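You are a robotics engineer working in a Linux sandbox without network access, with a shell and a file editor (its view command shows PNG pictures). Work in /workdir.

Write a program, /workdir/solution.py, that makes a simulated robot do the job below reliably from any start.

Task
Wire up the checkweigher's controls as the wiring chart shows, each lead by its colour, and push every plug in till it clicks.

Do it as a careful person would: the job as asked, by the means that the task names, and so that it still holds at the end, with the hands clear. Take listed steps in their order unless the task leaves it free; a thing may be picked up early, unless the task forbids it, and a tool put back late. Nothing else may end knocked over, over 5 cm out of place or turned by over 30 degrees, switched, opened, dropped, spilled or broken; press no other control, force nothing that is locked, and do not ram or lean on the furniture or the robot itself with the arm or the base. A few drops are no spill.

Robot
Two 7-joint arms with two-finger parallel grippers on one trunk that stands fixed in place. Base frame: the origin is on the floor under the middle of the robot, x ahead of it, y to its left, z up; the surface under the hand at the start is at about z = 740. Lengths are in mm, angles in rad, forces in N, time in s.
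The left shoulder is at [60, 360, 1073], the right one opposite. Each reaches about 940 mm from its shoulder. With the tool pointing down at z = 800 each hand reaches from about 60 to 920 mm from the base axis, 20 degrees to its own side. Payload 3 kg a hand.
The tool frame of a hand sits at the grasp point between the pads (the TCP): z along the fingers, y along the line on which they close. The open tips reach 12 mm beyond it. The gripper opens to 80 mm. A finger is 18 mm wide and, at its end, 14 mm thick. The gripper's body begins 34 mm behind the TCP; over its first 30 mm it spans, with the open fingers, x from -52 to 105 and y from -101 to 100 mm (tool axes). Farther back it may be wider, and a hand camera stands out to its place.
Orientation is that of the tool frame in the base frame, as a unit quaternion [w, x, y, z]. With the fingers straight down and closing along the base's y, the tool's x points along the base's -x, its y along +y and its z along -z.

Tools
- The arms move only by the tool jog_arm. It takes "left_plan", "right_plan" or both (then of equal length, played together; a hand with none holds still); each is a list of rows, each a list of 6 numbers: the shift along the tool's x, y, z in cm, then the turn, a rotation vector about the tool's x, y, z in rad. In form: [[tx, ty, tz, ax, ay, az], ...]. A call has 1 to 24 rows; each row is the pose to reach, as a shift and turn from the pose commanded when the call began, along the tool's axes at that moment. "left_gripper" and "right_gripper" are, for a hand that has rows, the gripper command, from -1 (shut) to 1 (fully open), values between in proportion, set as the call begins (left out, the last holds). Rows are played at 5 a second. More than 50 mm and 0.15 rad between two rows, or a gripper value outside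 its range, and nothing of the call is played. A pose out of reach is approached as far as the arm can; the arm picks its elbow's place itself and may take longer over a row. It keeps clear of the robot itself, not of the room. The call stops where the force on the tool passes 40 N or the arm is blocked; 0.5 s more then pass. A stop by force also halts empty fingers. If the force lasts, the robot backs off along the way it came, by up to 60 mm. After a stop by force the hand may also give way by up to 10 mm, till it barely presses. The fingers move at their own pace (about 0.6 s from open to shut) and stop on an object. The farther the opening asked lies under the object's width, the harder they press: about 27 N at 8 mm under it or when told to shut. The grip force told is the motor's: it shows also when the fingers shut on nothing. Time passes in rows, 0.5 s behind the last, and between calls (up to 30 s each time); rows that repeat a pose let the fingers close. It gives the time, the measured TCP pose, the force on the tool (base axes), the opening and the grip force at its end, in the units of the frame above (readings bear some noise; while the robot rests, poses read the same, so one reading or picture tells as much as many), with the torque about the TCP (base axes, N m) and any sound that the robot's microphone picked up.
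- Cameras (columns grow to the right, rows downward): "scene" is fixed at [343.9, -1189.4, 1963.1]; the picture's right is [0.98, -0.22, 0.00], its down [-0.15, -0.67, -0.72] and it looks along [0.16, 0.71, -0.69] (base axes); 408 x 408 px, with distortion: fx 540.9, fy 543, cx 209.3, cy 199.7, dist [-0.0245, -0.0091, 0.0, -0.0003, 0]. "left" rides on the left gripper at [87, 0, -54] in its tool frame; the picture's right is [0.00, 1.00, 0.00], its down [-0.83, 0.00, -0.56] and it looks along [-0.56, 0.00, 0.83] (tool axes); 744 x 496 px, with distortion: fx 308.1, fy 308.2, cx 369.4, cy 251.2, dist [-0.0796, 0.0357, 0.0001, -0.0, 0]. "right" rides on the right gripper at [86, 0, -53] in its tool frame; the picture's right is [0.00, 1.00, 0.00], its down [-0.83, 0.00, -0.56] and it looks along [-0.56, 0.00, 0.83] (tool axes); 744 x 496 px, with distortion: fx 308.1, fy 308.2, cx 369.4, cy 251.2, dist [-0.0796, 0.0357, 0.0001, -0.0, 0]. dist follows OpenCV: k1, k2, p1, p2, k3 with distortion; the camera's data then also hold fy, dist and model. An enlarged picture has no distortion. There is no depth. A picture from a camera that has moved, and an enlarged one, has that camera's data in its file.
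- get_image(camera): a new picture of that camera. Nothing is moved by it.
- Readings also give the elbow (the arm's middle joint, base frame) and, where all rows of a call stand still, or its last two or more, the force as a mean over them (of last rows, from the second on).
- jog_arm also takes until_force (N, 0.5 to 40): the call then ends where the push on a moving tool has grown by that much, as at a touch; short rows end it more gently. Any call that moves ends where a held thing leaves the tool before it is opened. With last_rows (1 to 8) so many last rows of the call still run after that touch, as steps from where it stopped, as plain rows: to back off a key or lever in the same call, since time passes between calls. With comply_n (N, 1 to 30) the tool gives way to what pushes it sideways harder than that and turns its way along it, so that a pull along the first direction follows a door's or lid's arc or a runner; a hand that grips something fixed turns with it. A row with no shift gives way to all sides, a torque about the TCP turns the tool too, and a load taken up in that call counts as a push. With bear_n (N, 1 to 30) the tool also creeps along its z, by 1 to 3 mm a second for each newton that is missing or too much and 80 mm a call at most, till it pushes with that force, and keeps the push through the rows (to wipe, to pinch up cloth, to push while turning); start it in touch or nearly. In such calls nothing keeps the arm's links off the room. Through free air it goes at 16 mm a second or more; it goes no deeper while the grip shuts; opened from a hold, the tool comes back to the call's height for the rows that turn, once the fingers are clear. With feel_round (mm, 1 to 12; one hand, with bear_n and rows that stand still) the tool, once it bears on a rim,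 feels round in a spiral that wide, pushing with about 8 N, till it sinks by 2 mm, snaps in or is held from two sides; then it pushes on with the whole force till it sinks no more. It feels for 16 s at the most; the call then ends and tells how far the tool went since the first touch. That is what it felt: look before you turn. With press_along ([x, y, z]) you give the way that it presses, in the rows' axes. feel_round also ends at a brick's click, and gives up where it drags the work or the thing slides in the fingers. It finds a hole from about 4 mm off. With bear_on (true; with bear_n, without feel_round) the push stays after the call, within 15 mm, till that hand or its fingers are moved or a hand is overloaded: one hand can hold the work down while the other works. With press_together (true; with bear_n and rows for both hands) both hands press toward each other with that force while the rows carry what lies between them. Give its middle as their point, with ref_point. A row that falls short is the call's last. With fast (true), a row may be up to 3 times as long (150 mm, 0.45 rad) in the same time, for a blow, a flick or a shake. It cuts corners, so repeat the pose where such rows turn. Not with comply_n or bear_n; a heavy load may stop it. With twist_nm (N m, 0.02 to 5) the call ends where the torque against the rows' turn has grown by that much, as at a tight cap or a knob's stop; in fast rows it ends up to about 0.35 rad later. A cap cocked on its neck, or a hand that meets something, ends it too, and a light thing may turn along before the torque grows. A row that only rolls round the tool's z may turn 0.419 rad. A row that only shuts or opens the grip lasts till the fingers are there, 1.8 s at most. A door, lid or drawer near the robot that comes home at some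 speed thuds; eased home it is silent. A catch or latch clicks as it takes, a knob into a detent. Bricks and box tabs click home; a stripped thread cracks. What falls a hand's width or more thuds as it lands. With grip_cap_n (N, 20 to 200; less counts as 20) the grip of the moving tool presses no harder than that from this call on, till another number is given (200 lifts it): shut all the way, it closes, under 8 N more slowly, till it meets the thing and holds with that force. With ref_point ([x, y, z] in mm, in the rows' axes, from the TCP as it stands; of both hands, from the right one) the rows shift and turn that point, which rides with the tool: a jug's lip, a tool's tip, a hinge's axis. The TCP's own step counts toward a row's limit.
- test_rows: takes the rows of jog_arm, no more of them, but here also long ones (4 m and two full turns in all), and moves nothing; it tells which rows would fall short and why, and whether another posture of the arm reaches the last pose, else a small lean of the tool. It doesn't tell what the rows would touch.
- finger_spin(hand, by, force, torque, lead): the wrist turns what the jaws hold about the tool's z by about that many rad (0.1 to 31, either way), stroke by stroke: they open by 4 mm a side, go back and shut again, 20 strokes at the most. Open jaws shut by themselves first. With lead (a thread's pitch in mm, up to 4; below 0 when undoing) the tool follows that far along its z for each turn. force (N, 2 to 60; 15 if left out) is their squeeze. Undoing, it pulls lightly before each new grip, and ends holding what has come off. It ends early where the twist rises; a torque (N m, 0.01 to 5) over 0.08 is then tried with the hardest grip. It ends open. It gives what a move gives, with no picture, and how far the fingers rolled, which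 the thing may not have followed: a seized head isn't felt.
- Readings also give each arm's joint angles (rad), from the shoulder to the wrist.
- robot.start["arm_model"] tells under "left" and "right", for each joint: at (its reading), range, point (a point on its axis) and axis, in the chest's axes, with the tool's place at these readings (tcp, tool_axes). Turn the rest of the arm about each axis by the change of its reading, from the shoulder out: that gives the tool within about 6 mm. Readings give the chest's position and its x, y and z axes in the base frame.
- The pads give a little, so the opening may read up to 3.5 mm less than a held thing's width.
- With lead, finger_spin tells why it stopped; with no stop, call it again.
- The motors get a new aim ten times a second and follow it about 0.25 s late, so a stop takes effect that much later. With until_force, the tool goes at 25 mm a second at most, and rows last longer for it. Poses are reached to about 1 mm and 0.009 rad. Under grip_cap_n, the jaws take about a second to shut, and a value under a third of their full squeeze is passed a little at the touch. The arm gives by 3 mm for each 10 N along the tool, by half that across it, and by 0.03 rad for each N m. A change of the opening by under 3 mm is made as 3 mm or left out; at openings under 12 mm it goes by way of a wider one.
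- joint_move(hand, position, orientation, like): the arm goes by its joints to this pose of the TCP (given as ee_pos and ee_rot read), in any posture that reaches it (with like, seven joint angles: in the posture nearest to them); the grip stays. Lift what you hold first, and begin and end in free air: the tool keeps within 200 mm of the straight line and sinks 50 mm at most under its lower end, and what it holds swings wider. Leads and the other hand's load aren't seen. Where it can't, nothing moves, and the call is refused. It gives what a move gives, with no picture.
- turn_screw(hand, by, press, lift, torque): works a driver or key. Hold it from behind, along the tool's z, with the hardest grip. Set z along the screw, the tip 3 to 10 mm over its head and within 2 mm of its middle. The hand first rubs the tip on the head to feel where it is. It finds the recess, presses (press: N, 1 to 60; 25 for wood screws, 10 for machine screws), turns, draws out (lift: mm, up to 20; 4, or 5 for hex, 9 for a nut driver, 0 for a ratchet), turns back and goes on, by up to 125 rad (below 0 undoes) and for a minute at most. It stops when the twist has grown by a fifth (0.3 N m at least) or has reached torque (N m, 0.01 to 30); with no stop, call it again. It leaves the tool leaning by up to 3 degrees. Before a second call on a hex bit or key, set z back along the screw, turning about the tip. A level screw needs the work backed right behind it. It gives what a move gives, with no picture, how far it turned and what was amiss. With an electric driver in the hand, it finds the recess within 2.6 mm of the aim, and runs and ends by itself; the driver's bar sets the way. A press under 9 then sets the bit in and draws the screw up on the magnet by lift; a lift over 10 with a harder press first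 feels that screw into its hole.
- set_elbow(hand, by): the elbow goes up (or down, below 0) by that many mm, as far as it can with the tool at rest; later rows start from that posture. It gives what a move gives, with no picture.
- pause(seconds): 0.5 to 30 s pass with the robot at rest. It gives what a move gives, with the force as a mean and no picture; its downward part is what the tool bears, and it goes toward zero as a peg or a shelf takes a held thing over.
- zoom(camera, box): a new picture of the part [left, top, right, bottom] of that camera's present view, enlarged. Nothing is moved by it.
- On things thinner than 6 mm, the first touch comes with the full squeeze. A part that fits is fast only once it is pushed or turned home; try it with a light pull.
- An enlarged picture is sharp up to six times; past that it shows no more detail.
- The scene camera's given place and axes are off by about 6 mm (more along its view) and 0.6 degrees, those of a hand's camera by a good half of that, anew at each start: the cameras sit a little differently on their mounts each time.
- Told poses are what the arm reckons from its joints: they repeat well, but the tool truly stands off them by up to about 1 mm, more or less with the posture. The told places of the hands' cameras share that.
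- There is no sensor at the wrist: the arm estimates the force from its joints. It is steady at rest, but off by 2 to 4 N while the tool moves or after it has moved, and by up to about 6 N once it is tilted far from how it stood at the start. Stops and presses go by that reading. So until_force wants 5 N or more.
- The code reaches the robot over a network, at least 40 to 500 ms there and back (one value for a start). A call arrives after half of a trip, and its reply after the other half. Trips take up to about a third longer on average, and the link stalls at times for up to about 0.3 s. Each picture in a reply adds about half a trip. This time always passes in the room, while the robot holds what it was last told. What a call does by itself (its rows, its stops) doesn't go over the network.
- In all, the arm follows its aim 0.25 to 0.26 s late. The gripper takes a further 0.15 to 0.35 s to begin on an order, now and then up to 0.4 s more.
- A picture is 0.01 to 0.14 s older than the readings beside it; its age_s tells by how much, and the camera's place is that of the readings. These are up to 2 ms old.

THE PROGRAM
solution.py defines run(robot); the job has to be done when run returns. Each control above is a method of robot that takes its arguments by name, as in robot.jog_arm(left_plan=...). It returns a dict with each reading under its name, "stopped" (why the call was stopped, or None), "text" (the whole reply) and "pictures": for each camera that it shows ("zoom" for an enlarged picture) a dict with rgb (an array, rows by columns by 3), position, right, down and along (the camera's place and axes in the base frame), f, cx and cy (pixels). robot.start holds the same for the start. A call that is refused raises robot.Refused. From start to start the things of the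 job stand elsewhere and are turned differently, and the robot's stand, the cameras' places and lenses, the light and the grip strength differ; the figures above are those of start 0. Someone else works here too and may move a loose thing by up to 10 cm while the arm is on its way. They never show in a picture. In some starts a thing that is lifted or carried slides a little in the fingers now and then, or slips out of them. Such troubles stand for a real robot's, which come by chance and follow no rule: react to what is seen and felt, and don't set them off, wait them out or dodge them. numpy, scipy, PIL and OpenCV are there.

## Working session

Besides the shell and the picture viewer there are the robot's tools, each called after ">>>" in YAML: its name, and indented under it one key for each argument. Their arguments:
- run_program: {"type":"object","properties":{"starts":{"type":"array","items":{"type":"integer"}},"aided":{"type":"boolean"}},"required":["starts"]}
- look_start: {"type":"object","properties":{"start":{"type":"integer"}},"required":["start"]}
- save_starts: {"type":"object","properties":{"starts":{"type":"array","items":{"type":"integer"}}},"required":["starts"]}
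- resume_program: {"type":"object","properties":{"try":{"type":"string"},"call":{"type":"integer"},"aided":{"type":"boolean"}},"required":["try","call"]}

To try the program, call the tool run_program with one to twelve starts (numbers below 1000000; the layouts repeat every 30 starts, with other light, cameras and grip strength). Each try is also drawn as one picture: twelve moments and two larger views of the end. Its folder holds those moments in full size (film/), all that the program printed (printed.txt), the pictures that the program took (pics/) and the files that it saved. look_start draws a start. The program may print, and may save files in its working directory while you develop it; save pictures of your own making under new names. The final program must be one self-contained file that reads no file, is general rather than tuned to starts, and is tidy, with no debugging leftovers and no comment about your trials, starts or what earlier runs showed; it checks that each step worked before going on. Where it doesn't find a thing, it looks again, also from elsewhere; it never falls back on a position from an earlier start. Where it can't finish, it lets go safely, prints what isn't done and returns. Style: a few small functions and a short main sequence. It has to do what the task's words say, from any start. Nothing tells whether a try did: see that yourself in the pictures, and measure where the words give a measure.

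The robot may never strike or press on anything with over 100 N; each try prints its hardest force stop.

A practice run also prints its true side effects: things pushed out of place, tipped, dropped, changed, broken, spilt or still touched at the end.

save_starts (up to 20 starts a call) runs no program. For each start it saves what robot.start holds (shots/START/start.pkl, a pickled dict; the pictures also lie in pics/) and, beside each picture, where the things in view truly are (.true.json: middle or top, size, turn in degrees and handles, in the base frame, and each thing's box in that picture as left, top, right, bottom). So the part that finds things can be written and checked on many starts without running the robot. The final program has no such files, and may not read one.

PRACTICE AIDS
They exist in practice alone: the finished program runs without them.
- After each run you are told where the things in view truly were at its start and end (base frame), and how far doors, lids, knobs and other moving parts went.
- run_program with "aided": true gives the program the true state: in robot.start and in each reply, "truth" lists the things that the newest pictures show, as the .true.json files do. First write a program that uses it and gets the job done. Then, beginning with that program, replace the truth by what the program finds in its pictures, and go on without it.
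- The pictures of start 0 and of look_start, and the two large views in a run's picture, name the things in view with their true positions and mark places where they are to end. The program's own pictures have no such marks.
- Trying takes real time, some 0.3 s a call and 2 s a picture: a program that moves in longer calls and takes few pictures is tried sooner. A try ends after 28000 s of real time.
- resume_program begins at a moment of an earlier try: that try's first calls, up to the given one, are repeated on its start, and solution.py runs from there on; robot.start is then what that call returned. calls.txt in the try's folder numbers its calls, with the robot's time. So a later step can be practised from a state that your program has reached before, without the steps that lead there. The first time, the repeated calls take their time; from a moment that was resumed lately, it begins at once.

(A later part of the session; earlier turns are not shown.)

```bash
cd /workdir; head -c 29000 dev/p3.py
```

```text
# ---------------------------------------------------------------- the arms

class Arm:
    """One arm: the pose it was told (aim), what it last read, and its own calibration against the rail."""

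    def __init__(self, robot, side):
        self.robot, self.side, self.sign = robot, side, 1 if side == "left" else -1
        self.mount, self.rail, self.heard = np.zeros(6), None, ""
        self.note(robot.start)
        self.aim, self.aim_axes = self.start, self.start_axes = self.position, self.axes

    def note(self, reply):
        w, x, y, z = reply[self.side + "_ee_rot"]
        self.position, self.axes = np.array(reply[self.side + "_ee_pos"]), Rotation.from_quat([x, y, z, w]).as_matrix()
        self.width, self.force = reply[self.side + "_width"], np.array(reply[self.side + "_wrist_force"])
        self.joints = reply[self.side + "_joint angles"]
        self.heard += " ".join(line for line in reply["text"].splitlines() if line.startswith("heard"))

    def move(self, *poses, opening=None, step=40.0, rest=0, **options):
        """Goes in straight lines through the poses (position, axes); tells whether it got through unstopped."""
        path, (position, axes) = [], (self.aim, self.aim_axes)
        for goal, goal_axes in poses:
            turn = Rotation.from_matrix(axes.T @ goal_axes).as_rotvec()
            count = int(np.ceil(max(np.linalg.norm(goal - position) / step, np.linalg.norm(turn) / 0.13) - 1e-3))
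            path += [(position + (goal - position) * k / count, axes @ Rotation.from_rotvec(turn * k / count).as_matrix())
                     for k in range(1, count + 1)]
            position, axes = goal, goal_axes
        path += [(position, axes)] * max(rest, not path)
        if opening is not None:
            options[self.side + "_gripper"] = opening / 40 - 1
        for first in range(0, len(path), 24):
            part = path[first:first + 24]
            options[self.side + "_plan"] = [
                np.r_[(p - self.aim) @ self.aim_axes / 10, Rotation.from_matrix(self.aim_axes.T @ a).as_rotvec()].tolist()
                for p, a in part]
            reply = self.robot.jog_arm(**options)
            self.note(reply)
            if reply["stopped"] or "out of reach" in reply["text"] or np.linalg.norm(self.position - part[-1][0]) > 15:
                self.aim, self.aim_axes = self.position, self.axes
                return False
            self.aim, self.aim_axes = part[-1]
        return True

    def shift(self, by, **options):
        return self.move((self.aim + by, self.aim_axes), **options)

    def rise_to(self, height, **options):
        return self.shift(max(height - self.aim[2], 0) * UP, **options)

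    def travel(self, position, axes):
        """Brings the empty hand to rest at a pose in free air, by way of its parking place if the joints run out."""
        if not self.move((position, axes), opening=80, rest=3):
            self.park()
            self.move((position, axes), rest=3)

    def park(self):
        """Takes the hand to its own side, far enough out that the shoulder cannot flip; unwinds a wrist at its limits."""
        place = np.array([590.0, 600.0 * self.sign, TABLE_Z + 200])
        if not (self.rise_to(TABLE_Z + 150) and self.move((place, tool_axes(0, 0)))):
            self.move((np.array([450.0, self.aim[1], TABLE_Z + 200]), tool_axes(0, LEAN)))
            with suppress(self.robot.Refused):
                self.note(self.robot.joint_move(hand=self.side, position=place.tolist(), orientation=[0, 0, 1, 0],
                                                like=list(self.robot.start[self.side + "_joint angles"])))
            self.aim, self.aim_axes = self.position, self.axes

    def grip(self, opening):
        self.move(opening=opening, rest=2)

    def holds(self):
        return 12 < self.width < 15.5

    def let_go(self, opening=25):
        """Opens the fingers and draws them out along their own length, so that they hook no cable."""
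        self.grip(opening)
        self.shift(-85 * self.aim_axes[:, 2], step=20)

    def look(self):
        return View(self.robot.get_image(camera=self.side)["pictures"][self.side], self.mount)

    def zoom(self, point, radius):
        """An enlarged view of what lies within radius (mm) of a point."""
        view = View(self.robot.start["pictures"][self.side], self.mount)
        as_at_start = self.start + self.start_axes @ ((point - self.position) @ self.axes)
        half = np.clip(radius * view.focal[0] / ((as_at_start - view.eye) @ view.axes[:, 2]), 55, 150)
        middle = np.clip(view.project(as_at_start), half, np.array(view.rgb.shape[1::-1]) - half)
        box = np.r_[middle - half, middle + half].astype(int).tolist()
        return View(self.robot.zoom(camera=self.side, box=box)["pictures"]["zoom"], self.mount)


class Arms:
    """Both arms. One works at a time, while the other waits at its side."""

    def __init__(self, robot):
        self.left, self.right = Arm(robot, "left"), Arm(robot, "right")
        self.working = self.right

    def for_work_at(self, y):
        if y * self.working.sign < -25:
            self.working.park()
            self.working = self.left if y > 0 else self.right
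        return self.working


def calibrate(arm, rail, mount):
    """Fits rail and camera to this arm's half of the rail, seen from several sides; tells whether every socket agrees."""
    inner, outer = (40, 230) if arm.side == "left" else (-60, -270)
    pictures = []
    for offset in (0, -30):
        for left, ahead, up, yaw, lean in [(inner, -70, 90, 35, 5), (inner, -90, 50, 0, LEAN),
                                           (outer, -90, 50, 0, LEAN), (outer, -70, 90, -35, 5)]:
            arm.travel(rail.point(ahead, left + offset * arm.sign, up), tool_axes(rail.yaw + yaw * arm.sign, lean))
            pictures.append(arm.look().picture)
        arm.rail, arm.mount, matched = fit_rail(pictures, rail, mount)
        fewest = min(matched.count(name) for name, left in SOCKETS.items() if left * arm.sign >= 0)
        dbg("cal", arm.side, arm.rail.origin, arm.rail.yaw, arm.mount.round(3).tolist(), len(matched), 0.0 if fewest >= 2 else 1.0)
        if fewest >= 2 and (np.abs(arm.mount) < 5 * MOUNT_SPREAD).all():
            return True
    return False


def set_up(arms):
    """Finds the rail, from several places if need be, and calibrates both arms against it; tells whether that worked."""
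    for left, height in [(60, 170), (-60, 200), (200, 200), (60, 120)]:
        arm = arms.for_work_at(100)
        arm.travel(np.array([500.0, left, TABLE_Z + height]), tool_axes(0, 18))
        found = find_rail(View(arm.look().picture))
        if found and calibrate(arm, *found) and calibrate(arms.for_work_at(-100), arm.rail, np.zeros(6)):
            return True
    return False


# ---------------------------------------------------------------- picking a plug up

def closer_look(arm, *guesses):
    """Fits a plug's outline to an enlarged picture, from each guess and either way round; in doubt it faces the rail."""
    view = arm.zoom(guesses[0].centre, 42)
    fits = [fit_plug(view, Plug(guess.centre, way * guess.direction), LOOSE_LINES, 0.4, [8, 8, 9, 0, 0])
            for guess in guesses for way in (1, -1)]
    return max(fits, key=lambda fit: fit.score + 0.03 * fit.direction @ arm.rail.axes[0])


def survey(arm, ahead, left, up):
    """The table as seen with the hand at this place in the rail's frame, or as near as the arm comfortably gets."""
    spot = arm.rail.point(ahead, left, up)
    arm.travel(np.array([max(spot[0], 440), *spot[1:]]), tool_axes(arm.rail.yaw, 0))
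    return TableMap(arm.look(), arm.rail)


def find_loose(arms, colour, sockets, setbacks):
    """Looks, from several places if need be, for a loose plug for each socket; setbacks make it more choosy."""
    rail, found = arms.left.rail, []
    for ahead, left in [(-190, 0), (-130, 70), (-130, -70), (-260, 130), (-260, -130)]:
        arm = arms.for_work_at(rail.point(0, MIDDLES[colour] + left)[1])
        for guess in survey(arm, ahead, MIDDLES[colour] + left, 150).candidates(colour)[:len(sockets) + 2]:
            if not guess.overlaps(found):
                plug = closer_look(arm, guess)
                dbg(" seen", colour, rail.local(plug.centre)[:2], plug.yaw, guess.score, plug.score)
                if not plug.overlaps(found) and plug.score + 0.2 * guess.score > 0.43 + 0.01 * setbacks:
                    found.append(plug)
                if len(found) == len(sockets):
                    return found
    return found


def next_move(rail, plugs, sockets):
    """Pairs plugs and sockets so that the lead stays untwisted, and picks the pair to do first."""
    lefts = [rail.local(plug.centre)[1] for plug in plugs]
    if len(plugs) == 1:
        return plugs[0], min(sockets, key=lambda name: abs(SOCKETS[name] - lefts[0]))

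    def trouble(pair):
        own, other, socket = lefts[pair[0]], lefts[1 - pair[0]], SOCKETS[pair[1]]
        return abs(socket - own) + 1000 * ((socket - other) * np.sign(own - other) < 45)

    index, name = min(zip(np.argsort(lefts), sorted(sockets, key=SOCKETS.get)), key=trouble)
    return plugs[index], name


def hand_clear(rail, positions, axes):
    """Whether the hand's body, with its TCP at these positions, stays off the devices and the plugs in them."""
    corners = np.array([(x, y, -37) for x in (-23, 23) for y in (-102, -50, 0, 50, 102)] + [(-52, -18, -48), (-52, 18, -48)])
    ahead, _, up = np.moveaxis(rail.local(positions[..., None, :] + corners @ axes.swapaxes(-1, -2)), -1, 0)
    return ((ahead < -44) | ((ahead < -2) & (up > 10))).all(-1)


def inspect(arm, plug, colour, wired, setbacks):
    """Looks at a plug from close by; gives it anew, with the yaw at which to grip it, or None if it lies too badly."""
    yaw, aside = np.clip(plug.yaw, -60, 60), (0, 25, -25)[setbacks % 3]
    arm.travel(plug.centre + 15 * heading(yaw) + aside * heading(yaw + 90) + 130 * UP, tool_axes(yaw, 0))
    table = TableMap(arm.look(), arm.rail)
    plug = closer_look(arm, plug, *[p for p in table.candidates(colour) if np.linalg.norm(p.centre - plug.centre) < 14])
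    room = table.room(table.cable(plug, colour, 70), colour, wired)
    dbg("  close", arm.rail.local(plug.centre)[:2], plug.yaw, plug.score, "room", room(plug.centre - 2 * plug.direction, plug.yaw))
    for yaw in plug.yaw - np.sign(plug.yaw) * np.arange(0, min(21 + 4 * setbacks, 41), 10):
        if (plug.score > 0.28 and abs(yaw) < 80 and room(plug.centre - 2 * plug.direction, yaw) > 10 - 2 * setbacks
                and hand_clear(arm.rail, at_height(plug.centre, GRIP_Z), tool_axes(yaw, LEAN))):
            return plug, yaw
    return plug, None


def reach_down(arm, spot, axes, opening, slack):
    """Lowers the open fingers to spot and shuts them, unless something stops them more than slack (mm) above it."""
    arm.move((spot + 85 * UP, axes), (spot + 30 * UP, axes), opening=opening, step=25)
    if arm.move((spot + 5 * UP, axes), step=4, until_force=7):
        arm.shift(spot - arm.position, step=2, until_force=7)
    if np.linalg.norm((arm.position - spot)[:2]) < 5 and arm.position[2] < spot[2] + slack:
        arm.grip(0)
    dbg("  grasp", arm.position - spot, arm.width, arm.force)


def pick(arm, plug, yaw):
    """Takes the plug by its body and lifts it; tells whether it is in the fingers."""
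    opening = 23 + 0.55 * abs(yaw - plug.yaw)
    reach_down(arm, at_height(plug.centre - 2 * heading(yaw), GRIP_Z), tool_axes(yaw, LEAN), opening, 11)
    if not arm.holds():
        arm.let_go(opening)
        return False
    # Back first, which draws the plug's nose from under any cable before it is lifted.
    arm.move(*[(arm.aim + up * UP - back * heading(yaw), arm.aim_axes) for back, up in [(0, 4), (22, 4), (22, 20)]], step=8)
    arm.rise_to(CARRY_Z, step=15)
    return True


def put_down(arm, spot, socket):
    """Lays a held plug on the table near spot, a little towards its socket, and lets go."""
    if arm.width > 3:
        ahead, left, _ = arm.rail.local(spot)
        place = arm.rail.point(np.clip(ahead, -170, -95), left + np.clip(SOCKETS[socket] - left, -15, 15), -SOCKET_Z)
        axes = tool_axes(arm.rail.yaw, LEAN)
        arm.rise_to(CARRY_Z, step=15)
        arm.move((place + CARRY_Z * UP, axes), (place + (GRIP_Z + 22) * UP, axes), step=15)
        arm.move((place + (GRIP_Z + 1) * UP, axes), step=3, until_force=7)
    arm.let_go()


# ---------------------------------------------------------------- freeing a plug that lies badly

def trailed(cable, goals):
    """Draws the cable's last point to each goal; gives the plug's place and yaw then, and how the cable turned there."""
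    knots = cable[np.linspace(len(cable) - 1, 0, len(cable) // 7 + 1).round().astype(int)]
    chain = np.repeat(knots[:, None], len(goals), 1)
    for share in np.linspace(0.1, 1, 10):
        chain[0] = knots[0] + share * (goals - knots[0])
        for k, link in enumerate(np.linalg.norm(np.diff(knots, axis=0), axis=1)):
            chain[k + 1] = chain[k] + link * unit(chain[k + 1] - chain[k])
    turn = yaw_of(chain[1] - chain[0]) - yaw_of(knots[1] - knots[0])
    return chain[-1], yaw_of(chain[-1] - chain[-2]), (turn + 180) % 360 - 180


def sprung(rail, plugs, yaws, rate):
    """Where plugs end up when their cable springs open, by rate degrees (to the left) for each mm from the rail."""
    swing = np.sign(rate) * np.clip(-abs(rate) * rail.local(plugs)[:, 0] - np.sign(rate) * (yaws - rail.yaw), 0, 70)
    return plugs + 55 * (heading(yaws + swing) - heading(yaws)), yaws + swing


def awkwardness(rail, room, plugs, yaws):
    """A cost for plugs that lie hemmed in, turned away, too near the rail or the table's edge, or too near a shoulder."""
    def short(value, wanted, needed):
        return over(wanted, value) + 5 * over(needed, value)

    ahead, turned = rail.local(plugs)[:, 0], np.abs(yaws - rail.yaw)
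    from_shoulder = np.hypot(plugs[:, 0] - SHOULDER[0], np.abs(plugs[:, 1]) - SHOULDER[1])
    return (2 * short(room(plugs, yaws), 26, 12) + 0.4 * short(-turned, -45, -100) + short(-ahead - 0.8 * turned, 85, 60)
            + 0.6 * short(ahead - TABLE_EDGE, 90, 45) + 0.6 * short(np.minimum(from_shoulder, plugs[:, 0]), 415, 380))


def plan_tow(rail, cable, room, seated):
    """The hand's poses for pinching a cable and for drawing it so that its plug comes to lie free; or None.

    seated holds the socket of the lead's other end if that is plugged in. The cable must then stay slack,
    and once let go it springs open, which swings the plug away from that socket.
    """
    away = sum(np.sign(rail.local(cable[0])[1] - SOCKETS[name]) for name in seated)
    lengths, swings = np.mgrid[30:151:10, -90:91:10].reshape(2, -1)
    best = (np.inf, None)
    for k in range(8, len(cable) - 2, 2):
        along = yaw_of(cable[k - 2] - cable[k + 2])
        goals = cable[k] - lengths[:, None] * heading(along + swings)
        plugs, facings, turns = trailed(cable[:k + 1], goals)
        yaw = np.clip((along + 90) % 180 - 90, -75, 75)
        way, yaws = np.linspace(cable[k], goals, 20), np.linspace(yaw, np.clip(yaw + turns, -75, 75), 20)
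        cost = np.mean([awkwardness(rail, room, *sprung(rail, plugs, facings, away * rate)) for rate in (0.25, 0.35)], axis=0)
        gaps = room(way, yaws)
        cost += 0.1 * (lengths + np.abs(swings) + 3 * k) + 5 * over(16, gaps[0]) + 5 * over(10, gaps.min(0))
        cost[(gaps[0] < 10) | (gaps.min(0) < 3)] = np.inf
        for end in (0, -1):
            cost[(way[end, :, 0] < 330) | ~hand_clear(rail, at_height(way[end], PINCH_Z), tool_axes(yaws[end], 0))] = np.inf
        for name in seated:
            cost[np.linalg.norm(goals - rail.point(-45, SOCKETS[name]), axis=1) > LEAD_LENGTH - k * LINK - 50] = np.inf
        i = cost.argmin()
        if cost[i] < best[0]:
            best = (cost[i], [(at_height(way[end, i], PINCH_Z), tool_axes(yaws[end, i], 0)) for end in (0, -1)])
            dbg("PLAN", cost[i], k * LINK, lengths[i], swings[i], rail.local(sprung(rail, plugs, facings, away * 0.3)[0][i])[:2], sprung(rail, plugs, facings, away * 0.3)[1][i], room(*sprung(rail, plugs, facings, away * 0.3))[i], gaps[0, i], gaps[:, i].min())
    return best[1]


def tow(arm, plug, colour, wired):
    """Pinches a plug's cable and draws the plug to a free part of the table."""
    rail, seated = arm.rail, wired.intersection(CHART[colour])
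    ahead, left, _ = rail.local(plug.centre)
    table = survey(arm, np.clip(ahead - 110, -240, -190), (3 * left + MIDDLES[colour]) / 4, 170)
    cable = table.cable(plug, colour, 260)
    plan = plan_tow(rail, cable, table.room(cable, colour, wired), seated)
    dbg("  tow", plug.score > 0, len(cable) * LINK, plan and rail.local(plan[0][0])[:2], plan and rail.local(plan[1][0])[:2])
    if plan:
        (pinch, axes), (goal, goal_axes) = plan
        reach_down(arm, pinch, axes, 18, 3)
        if 1.5 < arm.width < 7:
            arm.shift(2 * UP)
            arm.move((goal + 2 * UP, goal_axes), step=5, until_force=7)
            dbg("  towed", arm.position - goal, arm.width, arm.force)
        arm.grip(20)
        arm.shift(8 * UP)
        arm.let_go(40)  # wide, or the springy cable would jam between the fingers


def lost_end(arm, socket):
    """Follows the cable from a wired socket to where it goes out of sight; gives a stand-in for the plug there."""
    colour = COLOURS[socket]
    table = survey(arm, -220, (SOCKETS[socket] + MIDDLES[colour]) / 2, 200)
    cable = table.cable(Plug(arm.rail.point(-50, SOCKETS[socket]), arm.rail.axes[0]), colour, LEAD_LENGTH - 30)
    return Plug(cable[-1], unit(cable[-1] - cable[-4]))


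# ---------------------------------------------------------------- plugging in

def held_plug(arm, colour):
    """The plug in the fingers as the hand's camera sees it, or None if it is the wrong one or sits too badly."""
    expected = Plug(arm.position + 2 * arm.rail.axes[0] - (GRIP_Z - PLUG_Z) * UP, arm.rail.axes[0])
    view = arm.zoom(expected.centre, 22)
    plug = fit_plug(view, expected, HELD_LINES, 0.16, [7, 3, 0, 8, 8])
    ahead, _, up = expected.axes @ (plug.centre - expected.centre)
    dbg("  held", expected.axes @ (plug.centre - expected.centre), plug.pitch, plug.score, arm.width, colour_of(view, plug))
    sits_well = plug.score > 0.3 and abs(ahead) < 6.5 and -3 < up < 6 and abs(plug.pitch) < 8
    return plug if sits_well and colour_of(view, plug) == colour else None


def leave_seated(arm):
    """Takes the push off a seated plug and lets go of it."""
    into = arm.rail.axes[0]
    arm.shift(((arm.position - arm.aim) @ into + 1) * into, step=5)
    arm.let_go()


def carry(arm, goal):
    """Brings the held plug to goal, facing the rail; a wrist that could flip over on the way goes with a steeper hand."""
    way = []
    if arm.joints[4] > 1.5 and 0 < arm.joints[5] < 0.3:
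        yaw = yaw_of(arm.aim_axes[:, 2])
        way = [(arm.aim + share * (goal - arm.aim), tool_axes(yaw + share * (arm.rail.yaw - yaw), 5)) for share in (1 / 3, 2 / 3)]
        dbg("   ! steep route", arm.joints)
    return arm.move(*way, (goal, tool_axes(arm.rail.yaw, LEAN)), step=20, rest=3)


def bring_to(arm, name):
    """Carries the held plug before a socket, to one side so that the socket shows; gives its middle, or None if stopped."""
    inward = np.sign(MIDDLES[COLOURS[name]] - SOCKETS[name])
    for aside in (24 * inward, -24 * inward):
        if not carry(arm, arm.rail.point(-56, SOCKETS[name] + aside, 46)):
            return None
        centre = socket_centre(arm.look(), arm.rail, name, 9)
        dbg("  sight", aside, None if centre is None else arm.rail.socket(name) - centre, arm.joints)
        if centre is not None:
            return centre
    return arm.rail.socket(name)


def plug_in(arm, colour, name):
    """Carries the held plug to the socket and pushes it in; tells whether it clicked."""
    rail, into = arm.rail, arm.rail.axes[0]
    for up in (0, 0, 1.5, -1.5):
        socket = bring_to(arm, name)
        plug = socket is not None and arm.holds() and held_plug(arm, colour)
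        if not plug:
            return False
        tip = (plug.centre + PIN_TIP * plug.direction - arm.position) @ arm.axes
        axes, mouth = tool_axes(rail.yaw, LEAN - plug.pitch), socket + up * UP
        above, clear, close = [(mouth - back - axes @ tip, axes) for back in (22 * into - 25 * UP, 16 * into, 5 * into)]
        if not arm.move(above, clear, close, step=12, rest=2) or arm.force @ into < -9:  # the pin met something too soon
            dbg("   ! early touch", arm.force)
            arm.shift(-20 * into, step=6)
            return False
        arm.shift(mouth - 3.5 * into - (arm.position + arm.axes @ tip), step=3)
        arm.heard = ""
        dbg("  before", arm.position + arm.axes @ tip - socket, arm.force)
        for depth in (20, 4):
            unstopped = arm.shift(depth * into, step=3, rest=1)
            dbg("  push", arm.position + arm.axes @ tip - socket, arm.force, arm.width, arm.heard)
            if "snap" in arm.heard:
                leave_seated(arm)
                return True
            if not unstopped or arm.force @ into < -26:
                break
        arm.move(clear, step=6)
    return False


def wire_end(arms, colour, wired, setbacks):
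    """One attempt at a loose end of this lead; gives the socket it went into, or None if it is still loose."""
    rail, sockets = arms.left.rail, [name for name in CHART[colour] if name not in wired]
    plugs = find_loose(arms, colour, sockets, setbacks)
    if not plugs:
        for socket in wired.intersection(CHART[colour]):
            arm = arms.for_work_at(rail.point(0, MIDDLES[colour])[1])
            tow(arm, lost_end(arm, socket), colour, wired)
        return None
    plug, socket = next_move(rail, plugs, sockets)
    arm = arms.for_work_at((plug.centre[1] + rail.socket(socket)[1]) / 2)
    dbg(colour, socket, arm.side)
    plug, yaw = inspect(arm, plug, colour, wired, setbacks)
    if yaw is None or setbacks % 4 == 3:
        tow(arm, plug, colour, wired)
    elif pick(arm, plug, yaw):
        spot = arm.aim
        if plug_in(arm, colour, socket):
            return socket
        put_down(arm, spot, socket)
    return None


def wire_lead(arms, colour, wired):
    """Plugs in whichever ends of this lead are still loose, and adds their sockets to wired."""
    setbacks = 0
    while setbacks < 8 and not wired.issuperset(CHART[colour]):
        socket = wire_end(arms, colour, wired, setbacks)
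        setbacks = 0 if socket else setbacks + 1
        if socket:
            wired.add(socket)


# ---------------------------------------------------------------- checking

def seated_plug(arm, name):
    """The plug in this socket as seen from above, or None if there is none of the right colour."""
    rail = arm.rail
    expected = Plug(rail.point(SEATED - 1, SOCKETS[name]), rail.axes[0])
    for ahead, left, up in [(-30, 0, 105), (-50, 25 * arm.sign, 90)]:
        arm.travel(rail.point(ahead, SOCKETS[name] + left, up), tool_axes(rail.yaw, 0))
        view = arm.zoom(expected.centre, 36)
        plug = fit_plug(view, expected, SEATED_LINES, 0.3, [8, 4, 5, 0, 0])
        dbg(" check", name, rail.local(plug.centre) - [SEATED, SOCKETS[name], 0], plug.yaw, plug.score, colour_of(view, plug))
        if plug.score > 0.285 and colour_of(view, plug) == COLOURS[name]:
            return plug
    return None


def push_home(arm, name, gap):
    """Takes the plug that stands gap (mm) out of a socket and pushes it in; tells whether it was felt at its stop."""
    into, axes = arm.rail.axes[0], tool_axes(arm.rail.yaw, LEAN)
    grip = arm.rail.point(SEATED - gap - 3, SOCKETS[name], GRIP_Z - PLUG_Z)
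    arm.move((grip + 55 * UP - 8 * into, axes), (grip + 22 * UP, axes), opening=25, step=20)
    if arm.move((grip, axes), step=4, until_force=8):
        arm.grip(0)
    if arm.holds():
        arm.shift((gap + 7) * into, step=3, rest=1)
    home = arm.holds() and arm.force @ into < -12 and (arm.position - grip) @ into > gap - 3
    dbg("   ! pushed again", name, gap, home, (arm.position - grip) @ into, arm.force, arm.width)
    leave_seated(arm)
    return home


def is_home(arms, name, clicked):
    """Looks whether the socket's plug is straight and fully in; where that is in doubt, it is pushed once more."""
    arm = arms.for_work_at(arms.left.rail.socket(name)[1])
    plug = seated_plug(arm, name)
    if not plug:
        return clicked and push_home(arm, name, 0)
    gap = SEATED - arm.rail.local(plug.centre)[0]
    return (clicked and gap < 1.1 and abs(plug.yaw - arm.rail.yaw) < 1.8) or push_home(arm, name, gap)


def wire_all(arms, wired):
    """Wires every lead, then checks every socket, and goes over it again while one is amiss."""
    for _ in range(3):
        for colour in CHART:
            wire_lead(arms, colour, wired)
        for name in sorted(SOCKETS, key=SOCKETS.get):
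            if is_home(arms, name, name in wired):
                wired.add(name)
            else:
                wired.discard(name)
        if len(wired) == len(SOCKETS):
            return


def run(robot):
    arms, wired = Arms(robot), set()
    try:
        if set_up(arms):
            wire_all(arms, wired)
        else:
            print("The rail's sockets could not be located.")
        arms.working.park()
    except robot.Refused as refusal:
        print("The robot refused a move:", refusal)
        arms.working.let_go()
    for name, colour in COLOURS.items():
        if name not in wired:
            print(f"Not done: the {colour} lead is not plugged into {name}.")
```

```bash
cd /workdir; tail -c +29001 dev/p3.py; cat dev/rec.py; cat dev/mk.sh dev/final.sh
```

```text
_run = run
LOG, OUT = [], []


def dbg(*items):
    def text(x):
        if isinstance(x, np.ndarray): return "[" + " ".join(f"{v:.1f}" for v in x) + "]"
        if isinstance(x, (float, np.floating)): return f"{x:.2f}"
        return str(x)
    OUT.append(" ".join([f"#{len(LOG) - 1}", *map(text, items)]))


def run(robot):
    import pickle
    LOG.append(("start", {}, robot.start))

    class Rec:
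        start, Refused = robot.start, robot.Refused

        def __getattr__(self, name):
            def call(**kw):
                r = getattr(robot, name)(**kw)
                keep = dict(r)
                if r.get("pictures"):
                    keep["pictures"] = {k: dict(p, rgb=cv2.imencode(".jpg", p["rgb"], [1, 97])[1]) for k, p in r["pictures"].items()}
                LOG.append((name, dict(kw), keep))
                heard = [l for l in r["text"].splitlines() if l.startswith("heard")]
                if (heard and heard != ["heard: snap"]) or r.get("stopped") or "out of reach" in r["text"]:
                    dbg("   !", heard, (r.get("stopped") or "")[:170], "OUT OF REACH" * ("out of reach" in r["text"]))
                return r
            return call
    try:
        _run(Rec())
    finally:
        open("dbg.txt", "w").write("\n".join(OUT) + "\n")
        pickle.dump(LOG, open("log.pkl", "wb"))
cd /workdir && cat dev/p1.py dev/p2.py dev/p3.py dev/rec.py > solution.py && python3 -c "import ast;ast.parse(open('solution.py').read())"
cd /workdir && cat dev/p1.py dev/p2.py dev/p3.py | grep -v '^\s*dbg(' > solution.py && python3 -c "import ast;ast.parse(open('solution.py').read())"
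```

```bash
cd /workdir; cat dev/tw.py dev/pics.py dev/lg.py; ls runs | tail -5; ls runs/*031* | head -30; python3 dev/sm.py 31 28 | cut -c1-220
```

```text
# python3 dev/tw.py RUN:START... : each tow, before (with the plan) and after
import sys,re,pickle,numpy as np,cv2
sys.path.insert(0,'/workdir/dev')
import lg,cases
G=cases.module()
ims=[]
for arg in sys.argv[1:]:
    key,_,only=arg.partition('@')
    L=lg.load(key); cal=lg.cal(key); T=open(lg.folder(key)+'/dbg.txt').read().splitlines(); plan=None
    def top(i):
        side=L[i][1]['camera']; rail=G['Rail'](*cal[side][0]); view=G['View'](L[i][2]['pictures'][side],cal[side][1])
        tm=G['TableMap'](view,rail); return tm,view.sample(view.rgb,tm.grid).copy()
    for t in T:
        w=t.split(); n=int(w[0][1:]); v=[float(x) for x in re.findall(r'-?\d+\.?\d*',t.split(' ',1)[1])]
        if w[1]=='PLAN': plan=v
        if w[1]=='tow' and len(v)>=5 and (not only or str(n) in only.split(',')):
            tm,rgb=top(n)
            px=lambda a,l:(int(l+700),int(a+329))
            cv2.arrowedLine(rgb,px(*v[1:3]),px(*v[3:5]),(255,255,255),1,tipLength=0.1)
            d=G['heading'](plan[6]); cv2.arrowedLine(rgb,px(plan[4]-20*d[0],plan[5]-20*d[1]),px(plan[4]+29*d[0],plan[5]+29*d[1]),(255,0,255),1)
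            m=next(i for i in range(n+1,len(L)) if L[i][0]=='get_image'); _,rgb2=top(m)
            cv2.arrowedLine(rgb2,px(plan[4]-20*d[0],plan[5]-20*d[1]),px(plan[4]+29*d[0],plan[5]+29*d[1]),(255,0,255),1)
            b=int(np.clip(v[2]+700,220,1100))
            for im,txt in((rgb,f'{key} #{n}'),(rgb2,f'after #{m}')):
                im=im[:,b-220:b+220][::-1,::-1].copy(); cv2.putText(im,txt,(5,320),0,.5,(255,255,0),1); ims.append(im)
while len(ims)%4: ims.append(ims[0]*0)
cv2.imwrite('v/a.png',np.vstack([np.hstack(ims[k:k+4]) for k in range(0,len(ims),4)])[...,::-1])
# python3 dev/pics.py RUN:START i j k ... : pictures of these calls, upright
import sys; sys.path.insert(0,'dev')
from lg import *
l=load(sys.argv[1]); ims=[]
for i in map(int,sys.argv[2:]):
    im=list(l[i][2]['pictures'].values())[0]['rgb'][::-1,::-1]
    im=cv2.resize(im,None,fx=440/im.shape[0],fy=440/im.shape[0],interpolation=cv2.INTER_AREA); cv2.putText(im,str(i),(5,20),0,.7,(255,0,255),2); ims.append(im)
rows=[[]]
for im in ims:
    if sum(x.shape[1] for x in rows[-1])+im.shape[1]>1800: rows.append([])
    rows[-1].append(im)
rows=[np.hstack(r) for r in rows]; W=max(r.shape[1] for r in rows)
cv2.imwrite('v/a.png',np.vstack([np.pad(r,((0,0),(0,W-r.shape[1]),(0,0))) for r in rows])[...,::-1])
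import pickle,sys,glob,re,numpy as np,cv2
def folder(n):
    a,_,b=str(n).partition(':')
    return glob.glob(f'/workdir/runs/{int(a):03d}_start{b or "*"}')[0]
def load(n):
    l=pickle.load(open(folder(n)+'/log.pkl','rb'))
    for _,_,r in l:
        for p in (r.get('pictures') or {}).values():
            if p['rgb'].ndim<3: p['rgb']=cv2.imdecode(p['rgb'],1)
    return l
def cal(n):
    out={}
    for t in open(folder(n)+'/dbg.txt'):
        m=re.match(r'#\d+ cal (\w+) \[(\S+) (\S+) \S+\] (\S+) (\[.*\])',t)
        if m: out[m[1]]=((float(m[2]),float(m[3]),float(m[4])),np.array(eval(m[5])))
    return out
if __name__=='__main__':
    l=load(sys.argv[1])
    for i in range(int(sys.argv[2]),int(sys.argv[3])+1):
        n,kw,r=l[i]
        s='left' if 'left_plan' in kw else 'right'
        if n=='jog_arm':
            print(i,r['time'],len(kw[s+'_plan']),{k:v for k,v in kw.items() if 'plan' not in k},r[s+'_ee_pos'],r[s+'_wrist_force'],r[s+'_width'],(r['stopped'] or '')[:90],[t for t in r['text'].splitlines() if t.startswith('heard')],
              [(t['centre'],t['yaw'],t['tilt']) for t in r.get('truth',[]) if len(sys.argv)>4 and t['name']==sys.argv[4]+' plug'])
        else: print(i,n,kw)
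031_start47
031_start51
031_start58
031_start59
031_start86
runs/031_start14:
calls.txt
dbg.txt
film
film.png
log.pkl
pics
printed.txt
solution.py

runs/031_start15:
calls.txt
dbg.txt
film
film.png
log.pkl
pics
printed.txt
solution.py

runs/031_start16:
calls.txt
dbg.txt
film
film.png
log.pkl
pics
printed.txt
solution.py

===== 031_start28 #698 Not done: the black lead is not plugged into port 5.
Not done: the black lead is not plugged into warning beacon.

#138   close [-76.5 201.2] 23.87 0.59 room 2.60  <yellow port 2 left>
#140   tow True 260.00 [-216.5 192.1] [-275.9 199.9] PLAN 24.82 150.00 60 30 [-140.3 149.0] -38.50 25.10 24.73 19.21 
#146   towed [0.5 -0.3 2.2] 3.10 [1.1 2.1 0.7]  <yellow port 2 left>
#156   close [-142.3 152.8] -46.61 0.56 room 22.29  <yellow port 2 left>
#180   close [-165.6 -80.2] 10.75 0.54 room 0.00  <red port 3 right>
#182   tow True 175.00 [-318.4 -114.4] [-350.9 32.0] PLAN 64.17 160.00 150 -90 [-250.1 -78.7] -18.72 14.04 16.45 16.45 
#200   close [-219.5 -56.2] -37.14 0.51 room 0.32  <red port 3 right>
#202   tow True 135.00 [-250.5 -32.6] [-275.9 -16.7] PLAN 7.47 40.00 30 0 [-242.4 -39.0] -33.60 31.35 36.28 36.28 
#219   close [-226.7 -37.0] -19.69 0.57 room 30.26  <red port 3 right>
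#240   close [-184.7 -98.3] -7.83 0.53 room 0.00  <red belt encoder right>
#242   tow True 260.00 [-279.2 -42.5] [-214.0 70.0] PLAN 36.99 130.00 130 -30 [-231.2 -50.7] -75.02 30.64 42.72 12.51 
#259   close [-189.2 -45.9] -60.02 0.55 room 0.00  <red belt encoder right>
#261   tow True 260.00 [-223.6 56.2] [-224.6 96.1] PLAN 21.74 110.00 40 10 [-203.0 -10.7] -69.64 29.22 31.59 10.45 
#277   close [-194.4 -5.1] -57.28 0.62 room 0.00  <red belt encoder right>
#279   tow True 260.00 [-228.6 85.7] [-242.8 123.1] PLAN 23.27 100.00 40 30 [-210.2 29.1] -65.64 27.96 23.38 9.91 
#295   close [-210.0 32.2] -54.76 0.56 room 0.00  <red belt encoder right>
#297   tow True 260.00 [-231.3 65.8] [-271.0 70.4] PLAN 33.74 40.00 40 50 [-244.6 115.0] 43.93 16.52 25.12 12.58 
#313   close [-231.4 33.4] -33.19 0.54 room 0.00  <red belt encoder right>
#315   tow True 260.00 [-263.5 56.2] [-274.9 185.7] PLAN 20.40 40.00 130 -50 [-223.2 189.2] -11.65 27.92 29.09 13.42 
#338   close [-257.3 141.5] -70.28 0.60 room 0.00  <red belt encoder right>
#348   held [-1.3 -0.7 0.8] -5.62 0.44 13.40 red  <red belt encoder right>
#367   close [-158.6 -79.1] -82.41 0.42 room 0.00  <black warning beacon right>
#369   tow True 260.00 [-163.1 -19.0] [-229.3 3.7] PLAN 16.60 60.00 70 60 [-184.7 -36.4] -41.97 28.82 22.78 22.78 
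#380    ! ['heard: thud, thud']    <black warning beacon right>
#451  check warning beacon [4.7 0.1 0.0] 7.98 0.20 black 
#453  check warning beacon [5.6 -1.7 0.0] -1.54 0.26 black 
#459    ! pushed again belt encoder -0.89 True 0.93 [-16.3 4.0 5.1] 13.40  <black warning beacon right>
#466  check port 5 [2.2 -1.4 0.0] -2.05 0.08 black 
#468  check port 5 [4.7 -1.4 0.0] -2.30 0.14 black 
#566  check warning beacon [5.0 -0.2 0.0] 7.80 0.20 black 
#568  check warning beacon [5.9 -1.5 0.0] -1.94 0.26 black 
#574  check port 5 [2.0 -1.8 0.0] -1.16 0.07 black 
#576  check port 5 [5.0 -1.2 0.0] -2.19 0.13 black 
#674  check warning beacon [4.7 0.2 0.0] 8.00 0.20 black 
#676  check warning beacon [5.9 -1.4 0.0] -1.63 0.26 black 
#682  check port 5 [2.3 -1.6 0.0] -0.94 0.08 black 
#684  check port 5 [4.7 -1.3 0.0] -2.74 0.12 black 
```

```bash
cd /workdir; python3 dev/tw.py 31:28
```

```text
(no output)
```

View /workdir/v/a.png

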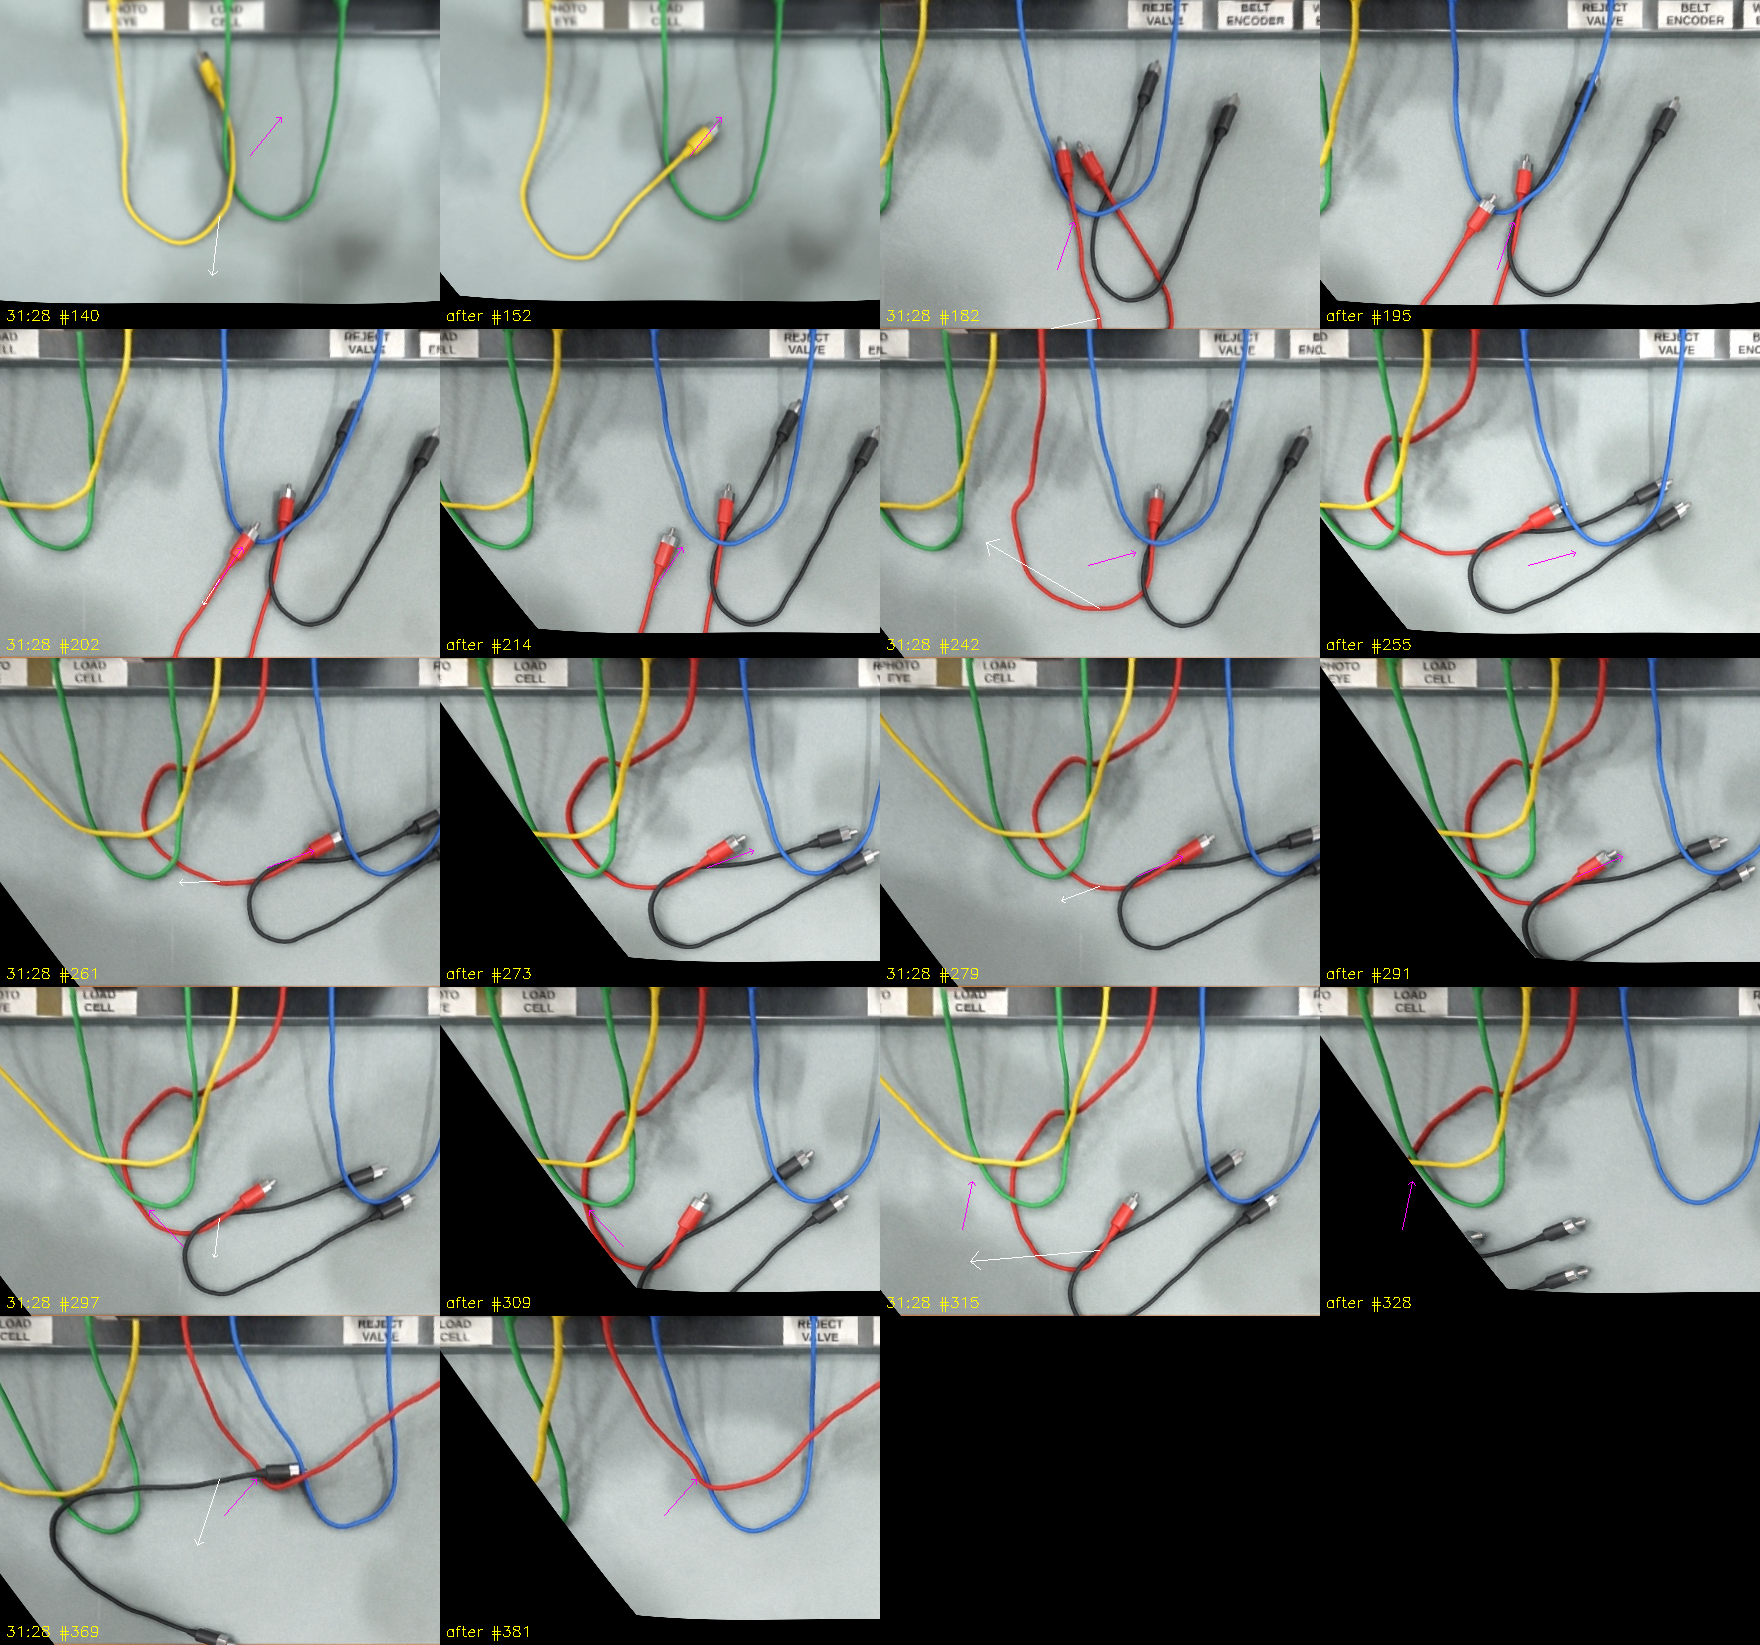

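```bash
cd /workdir; python3 dev/sm.py 31 86 | cut -c1-200; python3 dev/tw.py 31:86; python3 dev/lg.py 31:86 220 240
```

```text
===== 031_start86 #430 
#138   close [-102.6 184.8] -19.38 0.47 room 1.44  <yellow port 2 left>
#140   tow True 260.00 [-164.9 209.4] [-220.0 267.5] PLAN 16.85 70.00 80 -20 [-174.9 213.3] -49.77 28.93 17.05 17.05 
#146   towed [0.4 0.1 2.2] 3.10 [1.6 -1.2 1.8]  <yellow port 2 left>
#156   close [-172.7 208.8] -51.44 0.63 room 24.96  <yellow port 2 left>
#180   close [-128.3 -184.3] 9.38 0.54 room 0.00  <red belt encoder right>
#182   tow True 215.00 [-194.4 -197.2] [-289.0 -164.9] PLAN 17.20 70.00 100 -30 [-220.9 -181.4] -10.94 26.90 22.31 15.98 
#188   towed [0.1 -0.1 2.4] 3.10 [0.2 -1.2 0.5]  <red belt encoder right>
#199   close [-222.9 -189.1] -2.48 0.61 room 21.28  <red belt encoder right>
#220   close [-137.6 -76.0] 31.14 0.59 room 5.22  <red port 3 right>
#222   tow True 260.00 [-168.9 -97.0] [-179.5 -135.6] PLAN 16.54 40.00 40 40 [-157.9 -101.7] 57.54 26.48 15.78 11.70 
#233    ! ['heard: pop']    <red port 3 right>
#238   close [-155.5 -97.1] 51.22 0.51 room 2.16  <red port 3 right>
#240   tow True 260.00 [-185.8 -134.9] [-226.1 -179.3] PLAN 14.13 50.00 60 0 [-200.0 -136.3] 57.77 32.81 22.30 22.30 
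#256   close [-184.2 -135.1] 41.16 0.44 room 5.19  <red port 3 right>
#278   close [-221.9 -317.6] -57.37 0.63 room 68.05  <black warning beacon right>
#288    ! []  OUT OF REACH  <black warning beacon right>
#288    ! early touch [0.0 1.2 -0.1]  <black warning beacon right>
#322   close [-152.9 -195.9] -78.64 0.55 room 0.40  <black port 5 right>
#324   tow True 260.00 [-201.0 -144.1] [-277.5 -167.3] PLAN 21.69 90.00 80 -20 [-221.0 -110.1] 58.66 32.70 15.48 15.48 
#330   towed [-0.6 0.8 2.5] 3.50 [1.1 0.9 0.9]  <black port 5 right>
#340   close [-190.8 -161.0] 31.87 0.48 room 18.43  <black port 5 right>
#361  check reject valve [0.8 -1.2 0.0] 0.48 0.21 black 
#363  check reject valve [6.3 -0.9 0.0] -2.50 0.20 black 
#366    ! pushed again reject valve 0 False -0.22 [-0.5 0.7 0.6] 0.00  <black port 5 right>
#393   close [-102.7 -188.5] -55.70 0.50 room 18.33  <blue reject valve right>
220 zoom {'camera': 'right', 'box': [302, 110, 441, 249]}
221 373.0 8 {'right_gripper': 1.0} [439.2, -61.4, 949.2] [-0.9, 0.4, 0.4] 80.1  [] []
222 get_image {'camera': 'right'}
223 376.2 8 {'right_gripper': -0.55} [489.7, -67.3, 783.5] [0.3, -0.8, 1.5] 18.5  [] []
224 378.2 7 {'until_force': 7} [489.7, -67.9, 757.7] [-0.9, 1.4, 1.8] 18.5  [] []
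225 379.4 3 {'until_force': 7} [489.8, -67.8, 754.0] [-0.5, -0.6, 1.9] 18.5  [] []
226 380.8 2 {'right_gripper': -1.0} [489.8, -67.9, 754.0] [-0.4, -0.5, 1.8] 3.1  [] []
227 381.7 1 {} [489.9, -68.0, 756.3] [-1.2, -0.1, 1.6] 3.1  [] []
228 384.1 9 {'until_force': 7} [478.9, -106.1, 754.7] [0.2, 2.1, -0.3] 3.1  [] []
229 385.5 2 {'right_gripper': -0.5} [479.2, -106.1, 754.8] [1.1, 1.6, 0.3] 19.9  [] []
230 386.3 1 {} [479.0, -106.3, 763.2] [0.1, 1.0, -0.3] 19.9  [] []
231 387.6 2 {'right_gripper': 0.0} [479.2, -106.2, 763.2] [0.5, 1.5, 0.3] 39.5  [] []
232 389.2 5 {} [479.7, -107.7, 847.6] [1.2, 0.8, -0.8] 39.5  [] []
233 392.2 12 {'right_gripper': 1.0} [468.5, -106.0, 929.1] [0.4, 0.5, 0.5] 79.4  ['heard: pop'] []
234 get_image {'camera': 'right'}
235 zoom {'camera': 'right', 'box': [363, 160, 473, 270]}
236 397.1 10 {'right_gripper': 1.0} [493.8, -40.2, 877.2] [-0.4, -0.1, 0.8] 79.4  [] []
237 get_image {'camera': 'right'}
238 zoom {'camera': 'right', 'box': [260, 109, 399, 247]}
239 402.1 10 {'right_gripper': 1.0} [439.4, -77.4, 948.9] [0.2, 1.2, 0.3] 79.4  [] []
240 get_image {'camera': 'right'}
```

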